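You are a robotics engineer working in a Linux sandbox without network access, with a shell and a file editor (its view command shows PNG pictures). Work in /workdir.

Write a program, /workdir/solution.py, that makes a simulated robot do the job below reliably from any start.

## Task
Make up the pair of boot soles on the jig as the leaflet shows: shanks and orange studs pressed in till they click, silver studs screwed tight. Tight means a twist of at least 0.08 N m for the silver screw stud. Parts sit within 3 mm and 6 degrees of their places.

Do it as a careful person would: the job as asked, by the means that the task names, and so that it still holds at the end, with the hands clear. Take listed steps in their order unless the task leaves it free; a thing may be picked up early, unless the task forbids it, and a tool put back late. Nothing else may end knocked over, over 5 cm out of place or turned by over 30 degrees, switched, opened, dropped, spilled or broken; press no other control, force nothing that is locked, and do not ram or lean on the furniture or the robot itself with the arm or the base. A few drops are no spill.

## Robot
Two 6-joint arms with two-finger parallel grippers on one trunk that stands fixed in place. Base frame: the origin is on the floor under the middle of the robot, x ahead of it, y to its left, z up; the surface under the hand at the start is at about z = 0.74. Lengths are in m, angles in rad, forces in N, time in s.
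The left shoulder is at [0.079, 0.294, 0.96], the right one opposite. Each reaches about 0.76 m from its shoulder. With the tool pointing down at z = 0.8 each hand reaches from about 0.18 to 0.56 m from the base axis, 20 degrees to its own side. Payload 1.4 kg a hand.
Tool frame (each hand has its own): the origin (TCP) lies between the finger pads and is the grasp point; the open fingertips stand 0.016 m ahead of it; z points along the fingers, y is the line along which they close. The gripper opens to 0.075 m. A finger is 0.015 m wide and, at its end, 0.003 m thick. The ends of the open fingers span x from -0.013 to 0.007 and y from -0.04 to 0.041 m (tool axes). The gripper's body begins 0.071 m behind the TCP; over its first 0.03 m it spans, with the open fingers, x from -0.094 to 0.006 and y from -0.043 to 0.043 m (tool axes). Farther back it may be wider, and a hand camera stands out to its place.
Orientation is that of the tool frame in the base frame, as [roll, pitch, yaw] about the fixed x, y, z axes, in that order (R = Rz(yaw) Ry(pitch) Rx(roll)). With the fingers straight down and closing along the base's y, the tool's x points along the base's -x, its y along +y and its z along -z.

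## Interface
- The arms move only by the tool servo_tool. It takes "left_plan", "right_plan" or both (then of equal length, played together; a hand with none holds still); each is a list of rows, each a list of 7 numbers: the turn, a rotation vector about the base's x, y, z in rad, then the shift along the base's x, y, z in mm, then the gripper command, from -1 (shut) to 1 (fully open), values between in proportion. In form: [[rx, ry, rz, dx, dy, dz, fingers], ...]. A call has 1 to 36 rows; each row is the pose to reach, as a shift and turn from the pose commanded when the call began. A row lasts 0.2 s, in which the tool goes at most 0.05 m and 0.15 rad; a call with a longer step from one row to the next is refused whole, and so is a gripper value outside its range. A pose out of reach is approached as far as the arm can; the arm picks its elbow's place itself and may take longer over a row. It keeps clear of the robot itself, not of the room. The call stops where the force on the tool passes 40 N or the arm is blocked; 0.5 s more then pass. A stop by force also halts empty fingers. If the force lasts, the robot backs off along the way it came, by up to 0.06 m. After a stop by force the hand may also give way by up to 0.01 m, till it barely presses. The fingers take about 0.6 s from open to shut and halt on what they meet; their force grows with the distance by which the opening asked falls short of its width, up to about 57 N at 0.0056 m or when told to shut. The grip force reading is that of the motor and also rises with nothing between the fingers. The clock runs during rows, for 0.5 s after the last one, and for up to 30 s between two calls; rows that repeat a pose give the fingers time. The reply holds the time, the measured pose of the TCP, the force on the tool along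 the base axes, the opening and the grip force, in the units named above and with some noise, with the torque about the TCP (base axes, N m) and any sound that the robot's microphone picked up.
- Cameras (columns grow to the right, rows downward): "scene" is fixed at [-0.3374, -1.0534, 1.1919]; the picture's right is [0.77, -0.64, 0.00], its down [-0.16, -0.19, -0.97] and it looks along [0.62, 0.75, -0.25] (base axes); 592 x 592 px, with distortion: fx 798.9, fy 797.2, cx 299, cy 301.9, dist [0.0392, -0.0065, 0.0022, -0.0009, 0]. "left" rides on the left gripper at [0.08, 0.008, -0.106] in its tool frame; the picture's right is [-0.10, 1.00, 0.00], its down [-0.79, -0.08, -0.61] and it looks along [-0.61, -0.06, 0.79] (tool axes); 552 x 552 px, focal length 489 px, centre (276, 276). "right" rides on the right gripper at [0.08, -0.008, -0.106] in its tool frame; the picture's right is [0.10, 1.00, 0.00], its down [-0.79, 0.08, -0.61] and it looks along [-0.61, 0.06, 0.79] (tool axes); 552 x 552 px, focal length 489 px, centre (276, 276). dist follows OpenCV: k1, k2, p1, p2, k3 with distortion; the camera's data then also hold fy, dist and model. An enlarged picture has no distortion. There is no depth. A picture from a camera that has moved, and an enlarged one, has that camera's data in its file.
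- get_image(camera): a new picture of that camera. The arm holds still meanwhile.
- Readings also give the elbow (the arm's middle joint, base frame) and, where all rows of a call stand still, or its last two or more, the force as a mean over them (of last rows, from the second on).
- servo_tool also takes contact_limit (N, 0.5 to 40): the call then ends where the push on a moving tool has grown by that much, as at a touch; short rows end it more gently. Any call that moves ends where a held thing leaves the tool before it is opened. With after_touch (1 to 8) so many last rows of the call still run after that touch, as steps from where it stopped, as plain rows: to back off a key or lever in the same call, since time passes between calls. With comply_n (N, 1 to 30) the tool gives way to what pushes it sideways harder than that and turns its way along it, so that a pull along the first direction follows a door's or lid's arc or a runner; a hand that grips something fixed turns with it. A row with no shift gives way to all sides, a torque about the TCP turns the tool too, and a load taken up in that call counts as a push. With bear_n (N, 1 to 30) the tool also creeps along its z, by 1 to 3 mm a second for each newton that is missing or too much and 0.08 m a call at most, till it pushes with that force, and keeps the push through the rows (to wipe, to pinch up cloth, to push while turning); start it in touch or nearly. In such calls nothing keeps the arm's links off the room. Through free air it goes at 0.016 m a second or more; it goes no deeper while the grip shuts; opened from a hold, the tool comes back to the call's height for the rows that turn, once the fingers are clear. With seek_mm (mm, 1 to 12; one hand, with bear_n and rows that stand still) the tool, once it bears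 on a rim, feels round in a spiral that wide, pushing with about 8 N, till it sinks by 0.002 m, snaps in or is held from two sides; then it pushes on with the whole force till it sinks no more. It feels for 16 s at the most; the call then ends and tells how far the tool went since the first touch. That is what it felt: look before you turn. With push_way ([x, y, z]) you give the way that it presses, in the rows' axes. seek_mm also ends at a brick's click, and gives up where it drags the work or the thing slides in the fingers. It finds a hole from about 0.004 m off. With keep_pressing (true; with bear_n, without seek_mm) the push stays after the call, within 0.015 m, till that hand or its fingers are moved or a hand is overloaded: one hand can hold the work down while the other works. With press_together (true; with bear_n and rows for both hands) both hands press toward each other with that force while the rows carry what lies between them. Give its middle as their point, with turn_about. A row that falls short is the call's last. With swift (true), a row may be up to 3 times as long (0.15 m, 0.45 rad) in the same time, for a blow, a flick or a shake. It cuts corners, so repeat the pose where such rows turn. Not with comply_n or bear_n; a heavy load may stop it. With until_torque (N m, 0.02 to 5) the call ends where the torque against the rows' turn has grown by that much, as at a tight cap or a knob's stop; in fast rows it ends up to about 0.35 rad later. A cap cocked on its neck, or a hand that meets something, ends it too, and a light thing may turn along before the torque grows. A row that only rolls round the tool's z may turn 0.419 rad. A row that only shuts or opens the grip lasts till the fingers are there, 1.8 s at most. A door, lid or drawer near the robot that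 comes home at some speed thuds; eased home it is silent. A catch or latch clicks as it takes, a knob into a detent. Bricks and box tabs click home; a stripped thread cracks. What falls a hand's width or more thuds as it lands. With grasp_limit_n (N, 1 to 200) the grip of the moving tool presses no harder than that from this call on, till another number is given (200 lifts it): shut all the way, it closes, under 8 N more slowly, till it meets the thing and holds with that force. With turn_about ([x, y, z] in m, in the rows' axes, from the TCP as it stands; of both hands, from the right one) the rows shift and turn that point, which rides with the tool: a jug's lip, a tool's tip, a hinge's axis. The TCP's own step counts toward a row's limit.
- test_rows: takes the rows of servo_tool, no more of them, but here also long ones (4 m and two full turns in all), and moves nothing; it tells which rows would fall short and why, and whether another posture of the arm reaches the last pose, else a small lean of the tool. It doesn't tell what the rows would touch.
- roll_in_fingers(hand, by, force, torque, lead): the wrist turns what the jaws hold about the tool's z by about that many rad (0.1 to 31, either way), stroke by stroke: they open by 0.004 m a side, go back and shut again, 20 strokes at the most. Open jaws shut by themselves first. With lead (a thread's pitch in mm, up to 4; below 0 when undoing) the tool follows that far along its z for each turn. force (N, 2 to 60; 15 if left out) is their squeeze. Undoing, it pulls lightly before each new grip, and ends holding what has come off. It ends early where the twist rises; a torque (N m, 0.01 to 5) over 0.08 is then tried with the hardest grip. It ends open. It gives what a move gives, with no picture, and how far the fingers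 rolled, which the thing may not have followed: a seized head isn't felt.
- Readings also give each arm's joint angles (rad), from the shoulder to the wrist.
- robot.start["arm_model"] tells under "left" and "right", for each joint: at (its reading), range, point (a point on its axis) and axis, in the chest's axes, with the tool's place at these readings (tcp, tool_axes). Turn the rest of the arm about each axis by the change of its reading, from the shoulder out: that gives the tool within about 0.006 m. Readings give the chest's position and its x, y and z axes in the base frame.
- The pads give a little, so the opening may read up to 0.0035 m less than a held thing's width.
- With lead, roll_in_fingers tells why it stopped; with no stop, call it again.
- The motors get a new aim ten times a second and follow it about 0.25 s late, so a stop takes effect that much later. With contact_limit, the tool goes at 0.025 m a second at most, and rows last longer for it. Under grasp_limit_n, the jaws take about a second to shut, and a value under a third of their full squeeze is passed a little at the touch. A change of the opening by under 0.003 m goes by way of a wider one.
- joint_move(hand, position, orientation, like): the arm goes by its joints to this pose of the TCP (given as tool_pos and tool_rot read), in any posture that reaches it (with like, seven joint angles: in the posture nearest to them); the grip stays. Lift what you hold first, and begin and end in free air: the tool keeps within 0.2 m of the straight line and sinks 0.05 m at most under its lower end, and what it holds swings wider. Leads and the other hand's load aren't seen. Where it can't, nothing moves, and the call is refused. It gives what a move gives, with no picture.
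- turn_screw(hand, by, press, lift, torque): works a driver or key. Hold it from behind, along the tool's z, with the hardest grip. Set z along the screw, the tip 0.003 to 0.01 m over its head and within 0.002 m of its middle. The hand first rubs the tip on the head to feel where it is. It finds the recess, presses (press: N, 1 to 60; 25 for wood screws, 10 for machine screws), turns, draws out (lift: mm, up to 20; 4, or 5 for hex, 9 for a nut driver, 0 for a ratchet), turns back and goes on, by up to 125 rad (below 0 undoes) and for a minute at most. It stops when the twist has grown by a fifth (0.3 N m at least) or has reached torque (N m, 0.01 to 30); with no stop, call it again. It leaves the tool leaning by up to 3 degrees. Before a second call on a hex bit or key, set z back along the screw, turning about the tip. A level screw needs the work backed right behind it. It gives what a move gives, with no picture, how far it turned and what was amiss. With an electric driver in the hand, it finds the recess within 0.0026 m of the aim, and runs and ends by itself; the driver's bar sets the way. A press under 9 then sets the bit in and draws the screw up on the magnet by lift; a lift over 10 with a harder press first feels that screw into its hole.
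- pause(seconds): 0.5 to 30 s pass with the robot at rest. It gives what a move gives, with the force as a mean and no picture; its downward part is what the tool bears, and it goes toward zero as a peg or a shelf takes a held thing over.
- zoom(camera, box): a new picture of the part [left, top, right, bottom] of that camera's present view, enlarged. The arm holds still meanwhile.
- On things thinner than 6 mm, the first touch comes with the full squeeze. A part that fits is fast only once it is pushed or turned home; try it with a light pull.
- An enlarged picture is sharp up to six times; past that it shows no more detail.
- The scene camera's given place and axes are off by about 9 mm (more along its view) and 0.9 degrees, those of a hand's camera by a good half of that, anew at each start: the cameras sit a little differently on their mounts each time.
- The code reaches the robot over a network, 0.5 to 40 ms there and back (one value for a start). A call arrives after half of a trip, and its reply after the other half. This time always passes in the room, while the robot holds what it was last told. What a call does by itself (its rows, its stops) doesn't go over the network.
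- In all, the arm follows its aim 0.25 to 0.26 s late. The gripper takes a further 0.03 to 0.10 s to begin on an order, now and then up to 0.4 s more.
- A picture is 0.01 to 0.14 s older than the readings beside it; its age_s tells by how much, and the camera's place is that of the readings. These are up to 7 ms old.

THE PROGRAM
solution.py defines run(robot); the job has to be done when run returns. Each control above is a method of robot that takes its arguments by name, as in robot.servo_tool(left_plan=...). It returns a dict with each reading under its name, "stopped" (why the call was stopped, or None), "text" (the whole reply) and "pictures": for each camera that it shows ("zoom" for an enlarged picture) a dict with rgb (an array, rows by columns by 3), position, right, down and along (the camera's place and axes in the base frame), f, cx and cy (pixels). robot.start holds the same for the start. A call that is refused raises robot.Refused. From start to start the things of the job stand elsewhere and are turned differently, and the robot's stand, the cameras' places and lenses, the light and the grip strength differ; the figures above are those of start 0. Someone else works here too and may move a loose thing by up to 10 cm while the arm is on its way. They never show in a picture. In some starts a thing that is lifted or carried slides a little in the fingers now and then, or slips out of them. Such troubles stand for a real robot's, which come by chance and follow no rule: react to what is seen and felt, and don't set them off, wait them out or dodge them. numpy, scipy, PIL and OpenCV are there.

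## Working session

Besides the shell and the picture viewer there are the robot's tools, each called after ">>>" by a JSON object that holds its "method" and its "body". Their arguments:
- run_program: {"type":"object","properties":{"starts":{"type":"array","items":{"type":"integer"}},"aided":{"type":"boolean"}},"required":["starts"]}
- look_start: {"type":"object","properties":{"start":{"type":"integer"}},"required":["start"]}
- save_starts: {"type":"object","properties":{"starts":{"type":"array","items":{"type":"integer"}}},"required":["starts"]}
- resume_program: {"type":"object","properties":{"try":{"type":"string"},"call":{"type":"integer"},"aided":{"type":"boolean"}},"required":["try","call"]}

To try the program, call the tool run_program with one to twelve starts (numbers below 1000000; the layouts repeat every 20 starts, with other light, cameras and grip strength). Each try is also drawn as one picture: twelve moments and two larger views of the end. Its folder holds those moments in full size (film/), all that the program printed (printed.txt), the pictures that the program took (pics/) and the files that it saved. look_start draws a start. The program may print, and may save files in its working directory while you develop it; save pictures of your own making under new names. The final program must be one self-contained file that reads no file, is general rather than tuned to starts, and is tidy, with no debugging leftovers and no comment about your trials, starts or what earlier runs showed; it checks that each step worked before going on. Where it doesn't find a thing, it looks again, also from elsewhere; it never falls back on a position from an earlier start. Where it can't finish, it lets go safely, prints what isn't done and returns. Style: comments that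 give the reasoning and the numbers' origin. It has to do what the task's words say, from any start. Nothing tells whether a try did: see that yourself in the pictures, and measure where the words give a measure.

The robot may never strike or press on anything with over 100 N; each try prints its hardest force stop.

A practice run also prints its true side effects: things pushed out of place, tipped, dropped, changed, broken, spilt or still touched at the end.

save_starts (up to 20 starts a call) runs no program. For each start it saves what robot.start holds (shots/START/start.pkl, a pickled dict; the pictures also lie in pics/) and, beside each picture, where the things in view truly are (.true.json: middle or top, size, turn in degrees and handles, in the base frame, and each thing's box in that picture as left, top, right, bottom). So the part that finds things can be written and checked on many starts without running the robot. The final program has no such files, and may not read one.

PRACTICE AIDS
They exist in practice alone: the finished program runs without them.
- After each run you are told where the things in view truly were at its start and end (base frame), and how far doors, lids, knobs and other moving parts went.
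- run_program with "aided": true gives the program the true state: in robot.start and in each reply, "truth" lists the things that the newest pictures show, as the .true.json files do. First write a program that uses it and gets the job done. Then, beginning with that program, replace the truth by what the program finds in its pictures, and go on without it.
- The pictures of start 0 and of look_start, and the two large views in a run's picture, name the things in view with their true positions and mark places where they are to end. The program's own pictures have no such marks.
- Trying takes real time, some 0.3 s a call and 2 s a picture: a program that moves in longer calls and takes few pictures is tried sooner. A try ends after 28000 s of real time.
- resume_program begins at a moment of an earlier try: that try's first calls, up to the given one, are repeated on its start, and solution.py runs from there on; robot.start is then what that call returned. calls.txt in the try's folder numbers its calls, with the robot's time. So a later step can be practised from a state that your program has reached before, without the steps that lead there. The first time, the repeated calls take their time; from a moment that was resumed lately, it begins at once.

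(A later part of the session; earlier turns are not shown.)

```bash
cd /workdir; cat src/f_work.py
```

```text
# ---------------------------------------------------------------- the work

def persist(step, tries=12):
    """Repeats a step that runs into trouble; each try begins by looking again."""
    for left in reversed(range(tries)):
        try:
            return step()
        except Trouble as trouble:
            if not left:
                raise
            print(f"Trying again: {trouble}.")


class Worker:
    """One arm, which makes up the sole on its side, and what it has found out.

    `fitted`, shared by both, lists what is on the jig as (part, seat in the jig's frame)."""

    # Where to aim at each try to get pegs into holes, in mm along and across the camera's line of
    # sight, which tells depth worst. The chamfers catch within 1.6 mm.
    AIMS = [(0, 0), (-1.6, 0), (1.6, 0), (-3.2, 0), (3.2, 0), (0, 1.3), (0, -1.3)]

    def __init__(self, robot, side, fitted):
        self.arm, self.side, self.sign, self.fitted = Arm(robot, side), side, SIDES[side], fitted
        self.sole, self.home = SOLES[side], self.arm.read
        self.jig = self.tray = None
        self.loose = []                     # (part, pose) of what was last seen lying about
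        self.mistakes = 0                   # how often the part now wanted was not where it seemed
        self.part = self.held = None        # what is in the hand, and its pose in the tool's frame
        self.taken = None                   # that pose as it was when the fingers closed
        self.felt = False                   # whether its distance from the camera is known by touch
        self.fast = False                   # whether it has been put in, so that it must not be lifted
        self.parked = False

    def park(self):
        if not self.parked:
            self.arm.go(hand_pose(np.array([0.3, self.sign * 0.36, TABLE_Z + 0.2]), 0, 0))
        self.parked = True

    # ---- finding things

    def search(self, what, spot, first):
        """Looks down at the bench from one place after another, until spot(view) finds the thing."""
        places = [(x, self.sign * y) for x in (0.43, 0.33, 0.53) for y in (0.3, 0.4, 0.18, 0.06, -0.04)]
        for x, y in [first] + sorted(places, key=lambda p: norm(np.subtract(p, first))):
            self.arm.go(hand_pose(np.array([x, y, TABLE_Z + 0.16]), 0, 15 * DEG * (x > 0.5)), FULL_OPENING)
            found = spot(self.arm.look())
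            if found is not None:
                return found
        raise Trouble(f"the {self.side} hand did not find the {what}")

    def jig_marks(self, sides):
        """What shows of the jig on these sides: the printed outline, or the sole that covers it.
        Until both soles are on, the plate's edges count as well."""
        seated = [side for side in sides if any(part is SOLES[side] for part, _ in self.fitted)]
        bare = [print_marks(side) for side in sides if side not in seated]
        bare += [plate_sides()] if bare else []
        return lambda view, T: bare + [m.placed(sole_seat(side)) for side in seated
                                       for m in SOLES[side].marks(view, T @ sole_seat(side))]

    def survey(self):
        """Finds the sole and the jig, and from several views of them the errors of camera and arm."""
        arm, s, sightings, mounts = self.arm, self.sign, [], []

        def keep(thing, z, fit):
            """Returns the thing's pose in the light of all sightings so far."""
            seen = inv(fit.view.camera) @ fit.T
            sightings.append((thing, z, arm.q, seen @ pose(MIDDLE)))
            mounts.extend(m for m in [arm.find_mount(fit.view)] if m is not None)
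            if mounts:
                arm.mount = nudged(arm.mount, np.median([gap(arm.mount, m) for m in mounts], axis=0))
            arm.calibrate(sightings)
            return arm.T @ arm.mount @ seen

        def look_again(T, marks, point, heading, tilt):
            arm.go(hand_pose(at(T, np.array(point) * MM), yaw_of(T) + heading * DEG, tilt * DEG))
            view = arm.look()
            fits = (Fit(view, marks, T, slack(8, 8, 2, 2), MIDDLE, search) for search in (40, 80))
            return next((fit for fit in fits if good(fit, 100, 0.7)), None)

        # Someone may shift the sole between two looks, so each sighting of it stands alone.
        top = BOARD_Z + SOLE_THICK
        self.tray = keep("sole", top, self.search(self.sole.name, self.sole.sight, (0.42, s * 0.4)))
        fit = look_again(self.tray, self.sole.marks, (40, 0, 50), 0, 42)
        self.loose = [(self.sole, keep("sole again", top, fit))] if fit else []
        self.jig = keep("jig", JIG_Z, self.search("jig", sight_jig, (0.41, s * 0.04)))
        for place in ((0, s * 50, 100), -s * 85, 15), ((100, s * 50, 75), -s * 25, 43):
            fit = look_again(self.jig, self.jig_marks(SIDES), *place)
            if fit is None:
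                raise Trouble(f"the {self.side} hand lost sight of the jig")
            self.jig = keep("jig", JIG_Z, fit)
        if not mounts:
            raise Trouble(f"the {self.side} camera did not make out its fingers")

        # A held sole hides its pins and most of the print. So the jig is measured now, with the
        # empty hand, in the very posture in which the sole will be brought.
        seat = raised(self.jig @ sole_seat(self.side), HEEL_PIN)
        arm.go(arm.over(self.grip_at(seat @ self.sole.waist, self.tilt_for(self.sole, sole_seat(self.side))), 8 * MM))
        fit = Fit(arm.look(), self.jig_marks(SIDES), self.jig, slack(3, 2, 0.7, 1), MIDDLE, 20)
        if not good(fit, 60, 0.7):
            raise Trouble(f"the {self.side} hand did not see the jig from close by")
        self.jig = fit.T

    def locate(self, part):
        """The nearest loose part of this kind; looks for it if none is known."""
        def known():
            return min((T for kind, T in self.loose if kind is part), key=lambda T: T[0, 3], default=None)

        def spot(view):
            kinds = {self.sole: [part], FALLEN_SHANK: [part, ORANGE, SILVER]}.get(part, [BAR, SHANK, ORANGE, SILVER])
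            for kind, seat in self.fitted:
                if kind is SHANK:       # it must not pass for a fallen one
                    view.hide(self.jig @ seat, kind.body, margin=12)
            self.loose = [(kind, T) for kind in kinds for T in kind.find(view)
                          if not (kind.pegged and self.on_jig(T))]
            return known()
        if known() is not None:
            return known()
        # The small parts stand in line some 130 mm inward of where the sole lay. After a mistake
        # the look comes from a little to the side, so that the fingers hide something else.
        first = at(self.tray, [-50 * MM, 0 if part is self.sole else -self.sign * 130 * MM, 0])[:2]
        aside = [(0, 0), (0.05, 0), (0, 0.05), (0, -0.05)][self.mistakes % 4]
        return self.search(part.name, spot, first + aside)

    def on_jig(self, T):
        x, y, _ = at(inv(self.jig), T[:3, 3]) - MIDDLE
        return max(abs(x), abs(y)) < 0.14       # the plate, and 10 mm or more round it

    # ---- taking

    @staticmethod
    def grip_at(waist, tilt, skew=0.0, roll=0.0, opening=0.0):
        """The tool's pose with the lower fingertip 1.6 mm over a part's waist."""
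        tilt = min(tilt + np.arcsin(waist[2, 0]), 48 * DEG)
        point = waist[:3, 3] + UP * (1.6 * MM + abs(np.sin(roll)) * opening / 2)
        corner = CORNER * [min(1, tilt / (45 * DEG)) ** 2, 1, 1]       # upright fingers take it in their middle
        point = point + UP * (CORNER - corner)[0] * np.sin(tilt)
        return hand_pose(point, yaw_of(waist) + skew, tilt, roll + roll_of(waist), corner)

    def tilt_for(self, part, seat):
        """The least lean of the fingers with which the arm reaches this seat. Beyond 47 degrees
        the camera would come down on the parts behind."""
        waist = raised(self.jig @ seat @ part.waist, part.pins[0][1])
        for tilt in np.arange(part.least_tilt, 48, 2) * DEG:
            if self.arm.reaches(self.grip_at(waist, tilt)):
                break
        return tilt

    @staticmethod
    def opening_for(part, skew, roll):
        """9 mm to spare on each side; less when the fingers lean sideways, as one then stands high."""
        spare = 12 * MM if abs(roll) > DEG else FULL_OPENING if part.width > 0.04 else 18 * MM
        return min(FULL_OPENING, (part.width + 25 * MM * abs(np.sin(skew))) / np.cos(skew) + spare)

    def crowding(self, part, T, shift, skew, others):
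        """How many points of the others' outlines are met by the open fingers, or by the part as they turn it."""
        waist = T @ part.waist @ pose([-shift, 0, 0])
        met = np.zeros(len(others), bool)
        for turn in np.linspace(0, skew, 5)[1:]:
            x, y, _ = at(inv(waist @ pose(R=rot(UP * turn))), others).T
            met |= (abs(x - shift) < np.ptp(part.body[:, 0]) / 2 + 2 * MM) & (abs(y) < part.width / 2 + 2 * MM)
        # Up to a stud's height, a leaning finger is 40 mm long and 5 mm thick.
        met |= (abs(x + 8 * MM) < 20 * MM) & (abs(y) < self.opening_for(part, skew, 0) / 2 + 5 * MM)
        return met.sum()

    def outlines(self):
        return np.vstack([np.zeros((0, 3))] + [at(P, kind.footprint()) for kind, P in self.loose])

    def plan_grip(self, part, T, tilt):
        """The turn by which to take a part, how far short of its waist, and the tilt, skew and roll of
        the fingers: within reach, near the tilt asked, and if it can be with the other parts out of the way."""
        arm, options, others = self.arm, [], self.outlines()
        places = np.array([P[:3, 3] - T[:3, 3] for _, P in self.loose]).reshape(-1, 3)
        for turn in np.arange(0, 2 * np.pi - 1e-6, part.period):
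            turned = T @ pose(R=rot(UP * turn))
            off = wrap(yaw_of(turned @ part.waist) - arm.bearing(turned @ part.waist))
            if abs(off) > 150 * DEG:
                continue
            way = -np.sign(off) * DEG
            in_line = np.clip(1 - abs(places @ turned[:3, 1]) / (16 * MM), 0, 1).sum()      # these spoil the view
            for shift, skew in product(part.shifts, part.skews):
                cost = (abs(off) / DEG / 10 + 5 * in_line + shift + skew
                        + 30 * self.crowding(part, turned, shift * MM, skew * way, others))
                options += [(cost + more + 3 * roll, turn, shift * MM, tilt + more * DEG, skew * way, roll * way)
                            for more, roll in product(range(0, max(1, 45 - int(tilt / DEG)), 2), part.rolls)]
        for _, turn, shift, *grip in sorted(options):
            if arm.reaches(self.grip_at(T @ pose(R=rot(UP * turn)) @ part.waist @ pose([-shift, 0, 0]), *grip)):
                return turn, shift, grip
        raise Trouble(f"the {part.name} lies out of the {self.side} hand's reach")

    def see_loose(self, part, guess, room):
        view, wide = self.arm.look(), 1 + (room[0] > 5 * MM)
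        fit = Fit(view, part.marks, guess, room, part.middle, 30 * wide)
        # Glare can wipe out half of a long outline, but what is left is still plenty.
        if (good(fit, 30, 0.5) or good(fit, 45, 0.33)) and norm(gap(guess, fit.T)[:3]) < 15 * MM * wide:
            return fit.T
        # The bar may only lie higher or lower than it seemed, which shows best from close by.
        near = [(BAR, T) for T in BAR.find(view)] if part is BAR else []
        self.loose, self.mistakes = self.loose + near if near else [], self.mistakes + 1
        raise Trouble(f"the {part.name} is no longer where it was seen")

    def draw_aside(self, bar, length):
        """Moves the hand on the level, the way that gives the bar most room. The soft arm stays some 10 mm short."""
        arm = self.arm
        others = np.vstack([at(self.jig, along(PLATE, 5 * MM)[0]), self.outlines()])

        def cost(way):
            """What comes within 20 mm of the bar counts against a way, and so does each 10 mm more of reach."""
            gaps = BAR.gaps(bar, np.vstack([others - way * 0.3, others - way * 0.7]))
            return np.maximum(1 - gaps / (20 * MM), 0).sum() + way @ arm.outward(bar) / (10 * MM)
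        arm.play(arm.line(arm.sent, arm.reachable(pose(min(circle(length, n=16), key=cost)) @ arm.sent), 5 * MM))

    def shove(self, bar, tilt):
        """Makes room for a finger. Shut fingers slide on the bar's top, so their corner hooks into its nearer hole."""
        holes = [at(bar, point + UP * BAR.body[:, 2].max()) for point, _ in BAR.pins]
        hole = min(holes, key=lambda point: point @ self.arm.outward(bar))
        self.poise(hole, tilt)
        self.arm.press(hole, 3, stir=1.5)
        self.draw_aside(bar, 35 * MM)

    def poise(self, top, tilt):
        """Brings the shut fingers to 2 mm over a point."""
        above = hand_pose(top + UP * 2 * MM, heading_of(self.arm.T), tilt, held=CORNER)
        self.arm.go(self.arm.over(above, 10 * MM), 0)
        self.arm.settle(above)

    def take(self, part, tilt):
        arm = self.arm
        T = self.locate(part)
        self.loose = [(kind, P) for kind, P in self.loose if P is not T]
        turn, shift, grip = self.plan_grip(part, part.unrolled(T), tilt)
        opening = self.opening_for(part, grip[1], grip[2] + roll_of(part.unrolled(T)))
        T, waist = T @ pose(R=rot(UP * turn)), part.waist @ pose([-shift, 0, 0])

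        def tool():
            return self.grip_at(part.unrolled(T) @ waist, *grip, opening)

        def give_up(why, shove):
            if part is BAR and shove:
                self.shove(part.unrolled(T), grip[0])
            self.loose = []
            raise Trouble(f"the {part.name} {why}")

        arm.go(arm.over(tool(), 22 * MM), opening)
        if part.settled(T) is T:        # it seems to be propped up on something; only a close look tells
            T = self.see_loose(part, T, slack(8, 8, 4, 4))
        propped = part.settled(T) is T
        T = self.see_loose(part, part.settled(T), slack(2, 1.2, 0.3, 2))
        too_high = -arm.land(raised(tool(), 1.5 * MM))[2]
        if part is BAR and too_high > 5.5 * MM:     # in free air a landing misses by 4 mm at most
            give_up("left no room for a finger", True)
        T = self.see_loose(part, T, slack(2, 1, 0.3, 2))
        if part is not self.sole and not propped:
            # The camera sees a small part at a grazing angle, so its distance hangs on the height
            # of the ground. A light touch with the fingertips tells that height. The touch also
            # takes up play in the joints, so the place across the fingers is kept from before it.
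            arm.press(arm.fingertips(), 2)
            touched = self.see_loose(part, raised(T, arm.fingertips()[2] - T[2, 3]), slack(3, 0.2, 0.3, 2))
            across = rot(UP * heading_of(arm.T))[:, 1]
            T = pose(across * (gap(touched, T)[:3] @ across)) @ touched
        arm.settle(tool())
        # Fingers that close askew ride up on a part, the more so away from its middle. Where that
< truncated lines 263-354 >
...ist[:3, 3], search)
        fit = measure(self.carried(), 1.2, part.pitch, 4)
        drift = gap(self.held, self.taken)
        if norm(drift[:3]) > 5 * MM or norm(drift[3:]) > 4 * DEG:       # an earlier picture or touch may have misled
            unmoved = measure(arm.T @ self.taken, 1.2, part.pitch, 4)
            if unmoved.count > fit.count:
                self.held, self.felt, fit = self.taken, False, unmoved
        # It may have slid, most likely lengthways. A new place must fit clearly better.
        guess, length = self.carried(), np.ptp(part.body[:, 0])
        for slide, pitch, search in [(0, part.pitch, 16), (0, 5, 32), (0, 5, 56)] + [
                (k * length / 16, 5, 32) for k in (1, -1, 2, -2)]:
            if not good(fit, 20, part.sure):
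                moved = measure(measure(guess @ pose([slide, 0, 0]), 5, pitch, search).T, 3.5, pitch, 4)
                fit = moved if good(moved, 1.3 * fit.count, 0.9 * part.sure) else fit
        if not good(fit, 12, 0.35):
            raise Trouble(f"the {part.name} does not show in the fingers as it should")
        # A small part's size tells its distance to some 3 mm only. Unless it has plainly slid,
        # the distance is kept from the grip, or as it was felt.
        shift, sight = fit.T[:3, 3] - guess[:3, 3], self.sight()
        slid = norm(np.cross(shift, sight)) > 1.5 * MM
        keep = (part.pegged or self.felt) and not (slid and abs(shift @ sight) > 4 * MM)
        self.held = inv(arm.T) @ pose(-sight * (shift @ sight) * keep) @ fit.T
        self.felt &= not slid

    def see_jig(self, view, jig, room):
        sides = [self.side] if self.part.pegged else SIDES
        for kind, seat in self.fitted:
            if kind not in [SOLES[side] for side in sides]:
                kind.hide(view, jig @ seat)
        fit = Fit(view, self.jig_marks(sides), jig, room, MIDDLE, 20 if room[0] > 1.5 * MM else 8)
        for search in (24, 56):         # play in the wrist can tip the whole view by some degrees
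            if not good(fit, 25, 0.7):
                wide = Fit(view, self.jig_marks(sides), jig, slack(search / 6, search / 12, 1, 1), MIDDLE, search)
                fit = wide if good(wide, 1.3 * fit.count, 0.45) else fit
        if not good(fit, 25, 0.33):     # under the light, a sole's near edge is blue on the same blue
            raise Trouble(f"the {self.side} hand does not see where the {self.part.name} goes")
        return fit.T

    def see_work(self, jig, near=True, sunk=False):
        """Measures the part in the hand and the jig in one picture; returns the jig. A small part
        that may have `sunk` in is not measured: the rings and studs behind it would spoil that."""
        view = self.arm.look()
        if self.arm.opening < self.part.width - 4 * MM:
            raise Trouble(f"the {self.part.name} slipped out of the fingers")
        if not (sunk and self.part.pegged):
            self.see_held(view, (jig @ sole_seat(self.side))[2, 3])
        self.part.hide(view, self.carried())
        if self.part is self.sole:      # too little shows to tell more than the play in the first joint
            return self.see_jig(view, self.jig, np.array([0.5 * MM, 1.5 * MM, 0.4 * MM, *[0.2 * DEG] * 3]))
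        return self.see_jig(view, jig, slack(1.5, 0.3, 0.2, 0.5) if near else slack(3, 2, 1, 1))

    def misses(self, seat):
        """How far each of the held part's pegs or holes is from its place."""
        points = np.array([point for point, _ in self.part.pins])
        return at(self.carried(), points) - at(seat, points)

    def hover(self, seat, aside):
        """The tool's pose with the held part 2 mm short of meeting its seat. The press that
        follows draws the hand inward by a third of that."""
        aside = aside + self.arm.outward(seat) * 0.7 * MM
        return pose(aside) @ raised(seat, self.part.pins[0][1] + 2 * MM) @ inv(self.held)

    def feel(self, jig, seat, beside):
        """Sets the held part down beside its place, where its height is known. Along the line of
        sight that gives its distance: to 0.25 mm in height, against 1.5 mm from the grip."""
        arm = self.arm
        for _ in range(4):
            arm.land(self.hover(jig @ seat, beside))
            arm.press(self.carried()[:3, 3], 2)
            jig = self.see_work(jig, near=False)
            misses, sight = self.misses(jig @ seat), self.sight()
            short = self.part.pins[0][1] - misses[:, 2].min()
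            # Near the hole's axis, or standing too low, it may have slipped in.
            if norm(misses[:, :2], axis=1).min() > 2.8 * MM and short < 2.5 * MM:
                farther = short * sight[2] / (sight[2] ** 2 + (0.25 / 1.5) ** 2)
                self.held, self.felt = inv(arm.T) @ pose(sight * farther) @ self.carried(), True
                break
        return jig

    def enter(self, seat):
        """Brings the held part down until its pegs are in their holes, or its holes on their pins.
        Returns the jig as last seen.

        A peg that has missed sticks where it stands, so each new try begins with a lift."""
        arm, part, jig = self.arm, self.part, self.jig
        (lead, first), *rest = part.pins
        later = [(point, height) for point, height in rest if height < first]
        lead = lead if later else np.mean([point for point, _ in part.pins], 0)

        def is_in(mouth, jig):
            """At the hole and plainly below its mouth; or so near its axis that it could not rest on the rim."""
            misses = self.misses(jig @ seat) - UP * (mouth - part.entered)
            return (misses[:, 2].max() < 0 and norm(misses[:, :2], axis=1).min() < 4.5 * MM
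                    or norm(misses + UP * part.entered, axis=1).max() < 1.6 * MM)

        beside = rot(UP * arm.bearing(jig @ seat)) @ [-1, self.sign, 0] * (3.8 if part.pegged else 5.3) * MM
        arm.go(arm.over(self.hover(jig @ seat, beside * (part is not self.sole)), 10 * MM))
        jig, self.felt = self.see_work(jig, near=False), False
        for aim in self.AIMS:
            if not self.felt and part is not self.sole:
                jig = self.feel(jig, seat, beside)
            aside = rot(UP * heading_of(arm.T)) @ [*aim, 0] * MM * (0.35 if part is self.sole else 1)
            for _ in range(4):
                arm.land(self.hover(jig @ seat, aside))
                jig = self.see_work(jig)
                if norm(gap(arm.T, self.hover(jig @ seat, aside))[:2]) < 0.8 * MM:
                    break
            arm.press(at(self.carried(), lead), 2, stir=1.5)
            if not arm.clicked and not is_in(first, self.see_work(jig, sunk=True)):
                continue
            for point, mouth in later:      # gently: pushed so far from the grip, a sole pivots in the fingers
                arm.creep(raised(jig @ seat, mouth - 5 * MM) @ inv(self.held))
                arm.press(at(self.carried(), point), 0, stir=1)
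            if all(is_in(mouth, self.see_work(jig)) for _, mouth in later):
                return jig
        raise Trouble(f"the {part.name} did not find its place")

    def proud(self, jig, seat, sunk=False):
        """How high the held part stands over its seat. Its pegs are in their holes, so it must
        be where the line of sight passes over them."""
        miss, sight = self.misses(self.see_work(jig, False, sunk) @ seat).mean(0), self.sight()
        return miss[2] - sight[2] * (miss[:2] @ sight[:2]) / (sight[:2] @ sight[:2])

    def let_go(self):
        self.arm.jaws(self.part.width + 12 * MM)
        self.part, self.held, self.fast = None, None, False

    def bring(self, part, seat, start):
        """Takes a part, enters it and begins with start(jig), as often as need be. Returns the jig."""
        doubts = 0

        def once():
            nonlocal doubts
            if self.part and self.arm.opening < self.part.width - 4 * MM:
                self.part, self.loose, doubts = None, [], 2
            # A shank stands only in its holes: not if it has slipped out, or two tries have not found it so.
            if self.part is None and part is SHANK and doubts >= 2:
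                self.take_fallen_shank()
            elif self.part is None:
                doubts += 1
                self.take(part, self.tilt_for(part, seat))
            lean = self.sign * 7 * DEG * (self.part is SHANK_BY_ENDS)       # what the hand cannot right, the holes do
            jig = self.enter(seat @ about(-UP * PEG_LENGTH, [lean, 0, 0]))
            start(jig)
            self.fast = True
            return jig
        return persist(once)

    # ---- the leaflet's steps

    def lay(self, part, seat):
        """A sole or the bar: onto the pins, and down until it rests."""
        def lower(jig):
            for _ in range(3):
                self.arm.creep(raised(jig @ seat, -3 * MM) @ inv(self.held))
                jig = self.see_work(jig)
                if self.misses(jig @ seat)[:, 2].max() < 1.5 * MM:
                    return
            raise Trouble(f"the {part.name} sticks on its pins")
        self.bring(part, seat, lower)
        self.let_go()

    def push(self, point):
        """Harder and harder until it clicks, which takes about 5 N. Returns whether it did.
        It eases off to 2 N only: below that the arm rises, and some 2 N pull a stud out again."""
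        arm = self.arm
        for force in (5, 7.5, 10):
            if arm.clicked or arm.press(point, force):
                break
        arm.press(point, 2)
        return arm.clicked

    def press_in(self, part, seat):
        """A shank or an orange stud."""
        arm = self.arm

        def push_held(jig):
            limit = 3 * MM if self.part is part else 5 * MM         # held by its ends it leans, and wedges sooner
            if not self.push(self.carried()[:3, 3]) and self.proud(jig, seat, sunk=True) > limit:
                raise Trouble(f"the {part.name} did not go in")
        top = at(self.bring(part, seat, push_held) @ seat, UP * part.body[:, 2].max())
        self.let_go()

        def push_on_top():
            """Freed from the grip it stands straight in its holes, and the shut fingers press it home."""
            self.poise(top, self.tilt_for(part, seat))
            if not self.push(top):
                raise Trouble(f"the {part.name} did not click")
        if not arm.clicked:
            persist(push_on_top, 3)

    def screw_in(self, part, seat):
        """A silver stud: half turns with a light grip, then a measured twist."""
        arm, strokes = self.arm, iter(range(1, 20))
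        grip = lead = None

        def start_of(jig, stroke):
            return raised(jig @ seat, max(0, THREAD_LENGTH - stroke * THREAD_PITCH / 2)) @ inv(grip)

        def half_turn(jig, stroke):
            """Commanded poses, clockwise, 7.5 degrees apart."""
            return [pose(lead) @ arm.aim(about((jig @ seat)[:3, 3], -UP * a) @ start_of(jig, stroke))
                    for a in np.linspace(0, np.pi, 25)]

        def start_thread(jig):
            """With a third of the push that entered it. A light pull then tells whether it may be let go:
            in free air that lifts the hand by over 3 mm."""
            nonlocal grip, lead
            grip, lead = self.held, arm.lead[:3] + gap(arm.rest, arm.sent)[:3] / 3
            arm.send(half_turn(jig, 0), until_torque=0.15)
            arm.rest, height = arm.sent, arm.T[2, 3]
            arm.press(self.carried()[:3, 3], -2)
            if arm.T[2, 3] > height + 2.5 * MM:
                raise Trouble(f"the thread of the {part.name} did not take")
            arm.press(self.carried()[:3, 3], 0)

        def turn_home():
            nonlocal lead
            for stroke in strokes:
                start, path = start_of(jig, stroke), half_turn(jig, stroke)
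                turned = wrap(heading_of(start) - heading_of(arm.T) - np.pi / 2) + np.pi / 2
                arm.set_jaws(26 * MM)       # clear of the hexagon's corners
                arm.send([arm.sent] + path[int(np.clip(turned / np.pi * 24, 0, 24)):0:-3] + path[:1] * 2, swift=True)
                lead = np.clip(lead + 0.6 * gap(arm.T, start)[:3], -4 * MM, 4 * MM)
                arm.jaws(part.width - 3 * MM)
                if arm.opening < part.width - 2 * MM:
                    raise Trouble(f"the {part.name} is no longer between the fingers")
                # A swift stroke would overshoot the stop, so the one that may reach it is slow.
                path, swift = half_turn(jig, stroke), (stroke + 1) * THREAD_PITCH / 2 < THREAD_LENGTH
                stopped = arm.send(path[3::3] if swift else path[1:], until_torque=0.15, swift=swift)
                # Tight too early, it may be jammed rather than home; then its height has to tell.
                if stopped and self.tighten((jig @ seat)[:3, 3]) and (not swift or self.proud(jig, seat) < 1.5 * MM):
                    return
            raise Trouble(f"the {part.name} did not get tight")
        jig = self.bring(part, seat, start_thread)
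        persist(turn_home, 3)
        self.let_go()

    def tighten(self, axis):
        """Winds up the wrist by some 0.1 N m a step. As much again of the reading may be its own
        friction, so a reading of 0.25 leaves well over the 0.08 N m that is asked."""
        arm = self.arm
        for _ in range(10):
            arm.send([about(axis, -UP * 0.012) @ arm.sent] * 2)
            if arm.twist() > 0.25:
                arm.send([arm.read] * 2)
                return True
        return False

    def seat_on_sole(self, xy, yaw):
        """A seat in the jig's frame; yaw(bearing) gives the heading of the fingers there."""
        seat = sole_seat(self.side) @ pose(on_sole(self.side, xy))
        return seat @ pose(R=rot(UP * yaw(self.arm.bearing(self.jig @ seat) - yaw_of(self.jig))))

    def steps(self, kind):
        """For each part of this kind: how it is put in, the part, and its seat in the jig's frame."""
        if kind == "sole":
            return [(self.lay, self.sole, sole_seat(self.side))]
        if kind == "clamp bar":
            return [(self.lay, BAR, flat(0, 0, SOLE_THICK, -self.sign * np.pi / 2))]
        if kind == "shank":
            return [(self.press_in, SHANK, self.seat_on_sole(np.mean(SHANK_HOLES, 0), lambda b: 0))]
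        if kind == "orange studs":
            return [(self.press_in, ORANGE, self.seat_on_sole(xy, lambda b: b)) for xy in ORANGE_HOLES]
        return [(self.screw_in, SILVER, self.seat_on_sole(xy, lambda b: b + np.pi / 2)) for xy in SILVER_HOLES]

    def finds(self, part):
        try:
            return self.locate(part) is not None
        except Trouble:
            return False

    def withdraw(self):
        """Lets go of what is still in the hand, and goes back to where it began, well clear of the work."""
        if self.fast:
            self.let_go()
        elif self.part:
            self.put_back(pose(UP * PEG_LENGTH * self.part.pegged))
        self.arm.go(self.home)
```

```bash
cd /workdir; sed -n 258,362p src/f_work.py; cat src/g_run.py src/b_parts.py
```

```text
            touched = self.see_loose(part, raised(T, arm.fingertips()[2] - T[2, 3]), slack(3, 0.2, 0.3, 2))
            across = rot(UP * heading_of(arm.T))[:, 1]
            T = pose(across * (gap(touched, T)[:3] @ across)) @ touched
        arm.settle(tool())
        # Fingers that close askew ride up on a part, the more so away from its middle. Where that
        # would leave a poor grip they only turn it, for the next try: each 1 mm to spare leaves 3 degrees.
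        askew = abs(grip[1]) > (7 if shift else 31) * DEG
        arm.jaws(part.width + (8 if abs(grip[1]) > 31 * DEG else 1.5) * MM if askew else 0)
        width, arm.clicked = arm.opening, False
        on_edge = isinstance(part, Bar) and abs(width - part.body[:, 2].max()) < 3 * MM
        if askew or abs(width - part.width) > 4 * MM and not on_edge:
            arm.jaws(opening)
            give_up("lay askew" if askew else f"let the fingers close to {width / MM:.0f} mm", not askew)
        # The closing fingers centre the part and square it up, but leave its pitch.
        T = part.unrolled(T) @ waist
        lean = rot([0, -np.arcsin(T[2, 0]) * propped, 0]) @ rot([roll_of(T), 0, 0])
        T = inv(arm.T) @ flat(*T[:3, 3], heading_of(arm.T)) @ pose(R=lean)
        T[1, 3] = 0
        self.part, self.mistakes = part, 0
        self.held = self.taken = T @ inv(waist)
        if part is BAR and BAR.gaps(self.carried(), self.outlines()).min(initial=1) < 4 * MM:
            self.draw_aside(self.carried(), 22 * MM)    # rising against a shank, it would fling that out of the board
        if part is BAR and on_edge:     # leaning by over 29 degrees it falls flat, unless a rising finger rights it again
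            self.put_back(pose(UP * 11 * MM, rot([self.sign * 45 * DEG, 0, 0])))
            arm.creep(arm.T @ pose([0, 0, -30 * MM]))
            give_up("stood on its edge", False)

    def take_fallen_shank(self):
        """Takes it by its ends with the fingers leaning backward, so that it is upright once they lean forward.

        The gripper's body allows 36 degrees one way and the camera 47 the other, and the arm can
        do that only sideways. So the shank is first laid on the free table, pointing ahead."""
        arm, part, place = self.arm, FALLEN_SHANK, flat(0.35, self.sign * 0.3, TABLE_Z)

        def set_down(T):
            arm.go(arm.over(T @ inv(self.held), 12 * MM))
            arm.land(raised(T, 2 * MM) @ inv(self.held))
            arm.press(self.carried()[:3, 3], 1.5)
            self.let_go()

        def tool():
            """The lower corner of the fingertips on the table, flush with the shank's top face."""
            heading = yaw_of(T) - self.sign * np.pi / 2
            corner = at(flat(*at(T, part.centre)[:2], TABLE_Z, heading), [part.centre[2], 0, 0])
            return hand_pose(corner, heading, -36 * DEG, held=FAR_CORNER)

        self.take(part, part.least_tilt * DEG)
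        on_back = arm.opening > 11 * MM
        set_down(raised(place, 2.4 * MM * (not on_back)))
        lie = part.rolled(self.sign * (180 if on_back else 90) * DEG)
        T = place @ lie
        arm.go(arm.over(tool(), 30 * MM), FULL_OPENING)
        view = arm.look()       # to which side do its pegs point?
        fits = [Fit(view, lambda *seen: SHANK.marks(*seen, -np.inf), place @ flat(0, 0, 0, turn) @ lie,
                    slack(5, 5, 2, 5), part.centre, 50) for turn in (0, np.pi)[:2 - on_back]]
        T = max(fits, key=lambda fit: fit.count).T
        arm.go(arm.over(tool(), 15 * MM))
        for _ in range(2):
            T = self.see_loose(SHANK_BY_ENDS, T, slack(4, 4, 1, 2))
            arm.settle(raised(tool(), 3.5 * MM))
        arm.press(arm.fingertips(), 2)
        T = self.see_loose(SHANK_BY_ENDS, T, slack(2, 2, 1, 2))
        arm.jaws(0)
        if abs(arm.opening - SHANK_BY_ENDS.width) > 4 * MM:
            raise Trouble("the fingers missed the ends of the shank")
        self.part, self.held = SHANK_BY_ENDS, inv(arm.T) @ T
        self.held[1, 3], self.taken = 0, self.held
        if on_back:
            T = place @ part.rolled(self.sign * 97 * DEG)
            set_down(T)
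            self.loose = [(part, T)]
            raise Trouble("the shank lay on its back")

    def put_back(self, lie):
        """Lays the part in the hand on the board, where the sole lay."""
        x, y, _ = at(self.tray, MIDDLE - self.part.middle)
        self.arm.go(flat(x, y, BOARD_Z + self.part.top, yaw_of(self.tray)) @ lie @ inv(self.held))
        self.let_go()

    # ---- putting

    def carried(self):
        return self.arm.T @ self.held

    def sight(self):
        """The direction from the camera to the held part."""
        way = self.carried()[:3, 3] - (self.arm.T @ self.arm.mount)[:3, 3]
        return way / norm(way)

    def see_held(self, view, floor):
        """Measures how the part sits in the fingers; what is below `floor` is in a hole."""
        arm, part = self.arm, self.part

        def measure(T, shift, pitch, search):
            # Between the pads it can slide and pitch, but hardly anything else.
            room = np.r_[np.array([1, 0.5, 1]) * shift * MM, np.array([1.2, 1, 1.2]) * pitch * DEG]
            return Fit(view, lambda *seen: part.marks(*seen, floor), T, room, part.waist[:3, 3], search)
        fit = measure(self.carried(), 1.2, part.pitch, 4)
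        drift = gap(self.held, self.taken)
        if norm(drift[:3]) > 5 * MM or norm(drift[3:]) > 4 * DEG:       # an earlier picture or touch may have misled
            unmoved = measure(arm.T @ self.taken, 1.2, part.pitch, 4)
            if unmoved.count > fit.count:
                self.held, self.felt, fit = self.taken, False, unmoved
        # It may have slid, most likely lengthways. A new place must fit clearly better.
        guess, length = self.carried(), np.ptp(part.body[:, 0])
# The leaflet's order. No side is named for the clamp bar: it is laid by the arm that finds it.
ORDER = [("sole", "right"), ("sole", "left"), ("clamp bar", None), ("shank", "right"), ("shank", "left"),
         ("orange studs", "left"), ("orange studs", "right"), ("silver studs", "right"), ("silver studs", "left")]


def run(robot):
    fitted, todo = [], list(ORDER)
    workers = {side: Worker(robot, side, fitted) for side in SIDES}

    def use(side):
        """The arms share the space over the jig, so the other one stands aside."""
        workers["left" if side == "right" else "right"].park()
        workers[side].parked = False
        return workers[side]

    try:
        for side in SIDES:
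            persist(lambda: use(side).survey())
        while todo:
            kind, side = todo[0]
            worker = use(side or ("right" if use("right").finds(BAR) else "left"))
            for put, part, seat in worker.steps(kind):
                put(part, seat)
                fitted.append((part, seat))
            todo.pop(0)
        print("Both soles are made up.")
    except Trouble as trouble:
        print(f"Stopped, because {trouble}. Not done or not finished:",
              ", ".join(f"{side or 'the'} {kind}" for kind, side in todo))
    for worker in sorted(workers.values(), key=lambda w: w.parked):
        try:
            persist(worker.withdraw, 2)
        except Trouble as trouble:
            print(f"The {worker.side} hand could not stand aside, because {trouble}.")
# ---------------------------------------------------------------- the parts
# Sizes were measured in enlarged pictures. A sole's frame has its origin on the top face, at
# the hole for the heel pin, and x toward the toe. The right sole is given; the left mirrors it.

TABLE_Z = 0.7395
BOARD_Z = TABLE_Z + 13 * MM
JIG_Z = TABLE_Z + 12 * MM
SOLE_THICK = 9 * MM
SOLE_X = [-71, -65, -59, -52.5, -46, -27, -18, -1, 9, 27, 36, 46, 56, 66, 76, 85, 95, 104, 114,
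          130, 139, 151, 161, 169, 176, 183]
SOLE_INNER = [11.7, 23.1, 28.2, 31.5, 32, 32, 31, 27.4, 25.5, 22.2, 21.2, 21.5, 24.6, 29, 33.3,
              38.4, 43, 44, 43.8, 43.1, 42, 38.8, 35.2, 30.8, 25.3, 15.4]
SOLE_OUTER = [-11.7, -23.1, -28.2, -31.5, -32, -32, -31, -28.4, -28, -28.4, -28.8, -29.7, -32.4,
              -35.7, -38.5, -41.4, -43.5, -43.9, -43.1, -40.3, -37.7, -32, -25.9, -19.4, -11.6, 1.6]
PIN_HOLES = [(0, 0), (125, 2)]
SHANK_HOLES = [(30, -3), (70, -3)]
ORANGE_HOLES = [(148, 24), (148, -17), (102, 29), (102, -29)]
SILVER_HOLES = [(-43, 19), (-43, -19)]
RING_RADIUS = 9 * MM
HEEL_PIN, TOE_PIN = 24 * MM, 12 * MM        # heights over the jig
PIN_Y = 54 * MM                             # the heel pins stand this far to each side of the jig's middle
PLATE = np.array([[-75, -114.6, 0], [186, -114.6, 0], [186, 114.6, 0], [-75, 114.6, 0]]) * MM      # the jig's top
SIDES = {"left": 1, "right": -1}
MIDDLE = np.array([50, 0, 0]) * MM          # of a sole, and of the jig, in their own frames
BENCH = ((0.25, 0.8), (-0.65, 0.65))        # the part of the bench that the arms can reach


def on_sole(side, xy):
    """Points of the right sole, in mm, in the frame of this side's sole."""
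    xy = np.array(xy, float)
    return np.concatenate([xy * [MM, -SIDES[side] * MM], np.zeros(xy.shape[:-1] + (1,))], -1)


def sole_outline(side):
    """Anticlockwise from above."""
    xy = np.r_[np.c_[SOLE_X, SOLE_OUTER], np.c_[SOLE_X, SOLE_INNER][::-1]]
    return on_sole(side, xy if side == "right" else xy[::-1])


def sole_seat(side):
    """A seated sole in the jig's frame, whose origin is on its top, between the heel pins."""
    return pose([0, SIDES[side] * PIN_Y, SOLE_THICK])


def lathe(profile):
    return np.vstack([circle(r * MM, z * MM) for r, z in profile])


def slab(length, width, height):
    """Corners of a block with rounded ends and a bevelled top: long along x, its underside at z = 0."""
    def ring(radius, z):
        arc = circle(radius, n=24) @ rot(UP * np.pi / 24).T
        return arc + np.sign(arc) * [length / 2 - 4.5, width / 2 - 4.5, 0] + UP * z
    return np.vstack([ring(4.5, 0), ring(4.5, height - 0.6), ring(3.9, height)]) * MM


# Convex bodies, each with its origin in the middle of the face that it rests on.
ORANGE_BODY = lathe([(7.4, 0), (7.4, 7.7), (5.05, 12.9), (4.6, 13.4)])
HEXAGON, HEXAGON_HEIGHT = circle(8.66 * MM, n=6), 9 * MM
SILVER_CONE = lathe([(7, 9), (5.1, 15.4), (4.5, 16)])
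SILVER_BODY = np.vstack([HEXAGON, HEXAGON + UP * HEXAGON_HEIGHT, SILVER_CONE])
SHANK_BODY = slab(56, 13.4, 8.6)
BAR_BODY = slab(132, 18, 10)
PEG_LENGTH, ORANGE_PEG_LENGTH = 7 * MM, 6.5 * MM
THREAD_LENGTH, THREAD_PITCH = 5.8 * MM, 1 * MM      # a silver stud's first 1.2 mm go in without turning

# A finger's outline as its camera sees it, in tool axes with y counted from the pad: the outer
# edge from root to tip, the tip, and the pad's slanted back edge.
FINGER = np.array([[8.0, 19.2, -40], [7.7, 7.5, -10.9], [7.5, 2.6, 17.2], [6.6, 0, 16],
                   [-6.9, 0.2, 16], [-53, 2.3, -40]]) * MM
CORNER = np.array([8.2, 0, 16.5]) * MM          # the fingertips' lowest point when the tool leans forward
FAR_CORNER = np.array([-6.9, 0, 16.2]) * MM     # and when it leans backward
FULL_OPENING = 0.075
```

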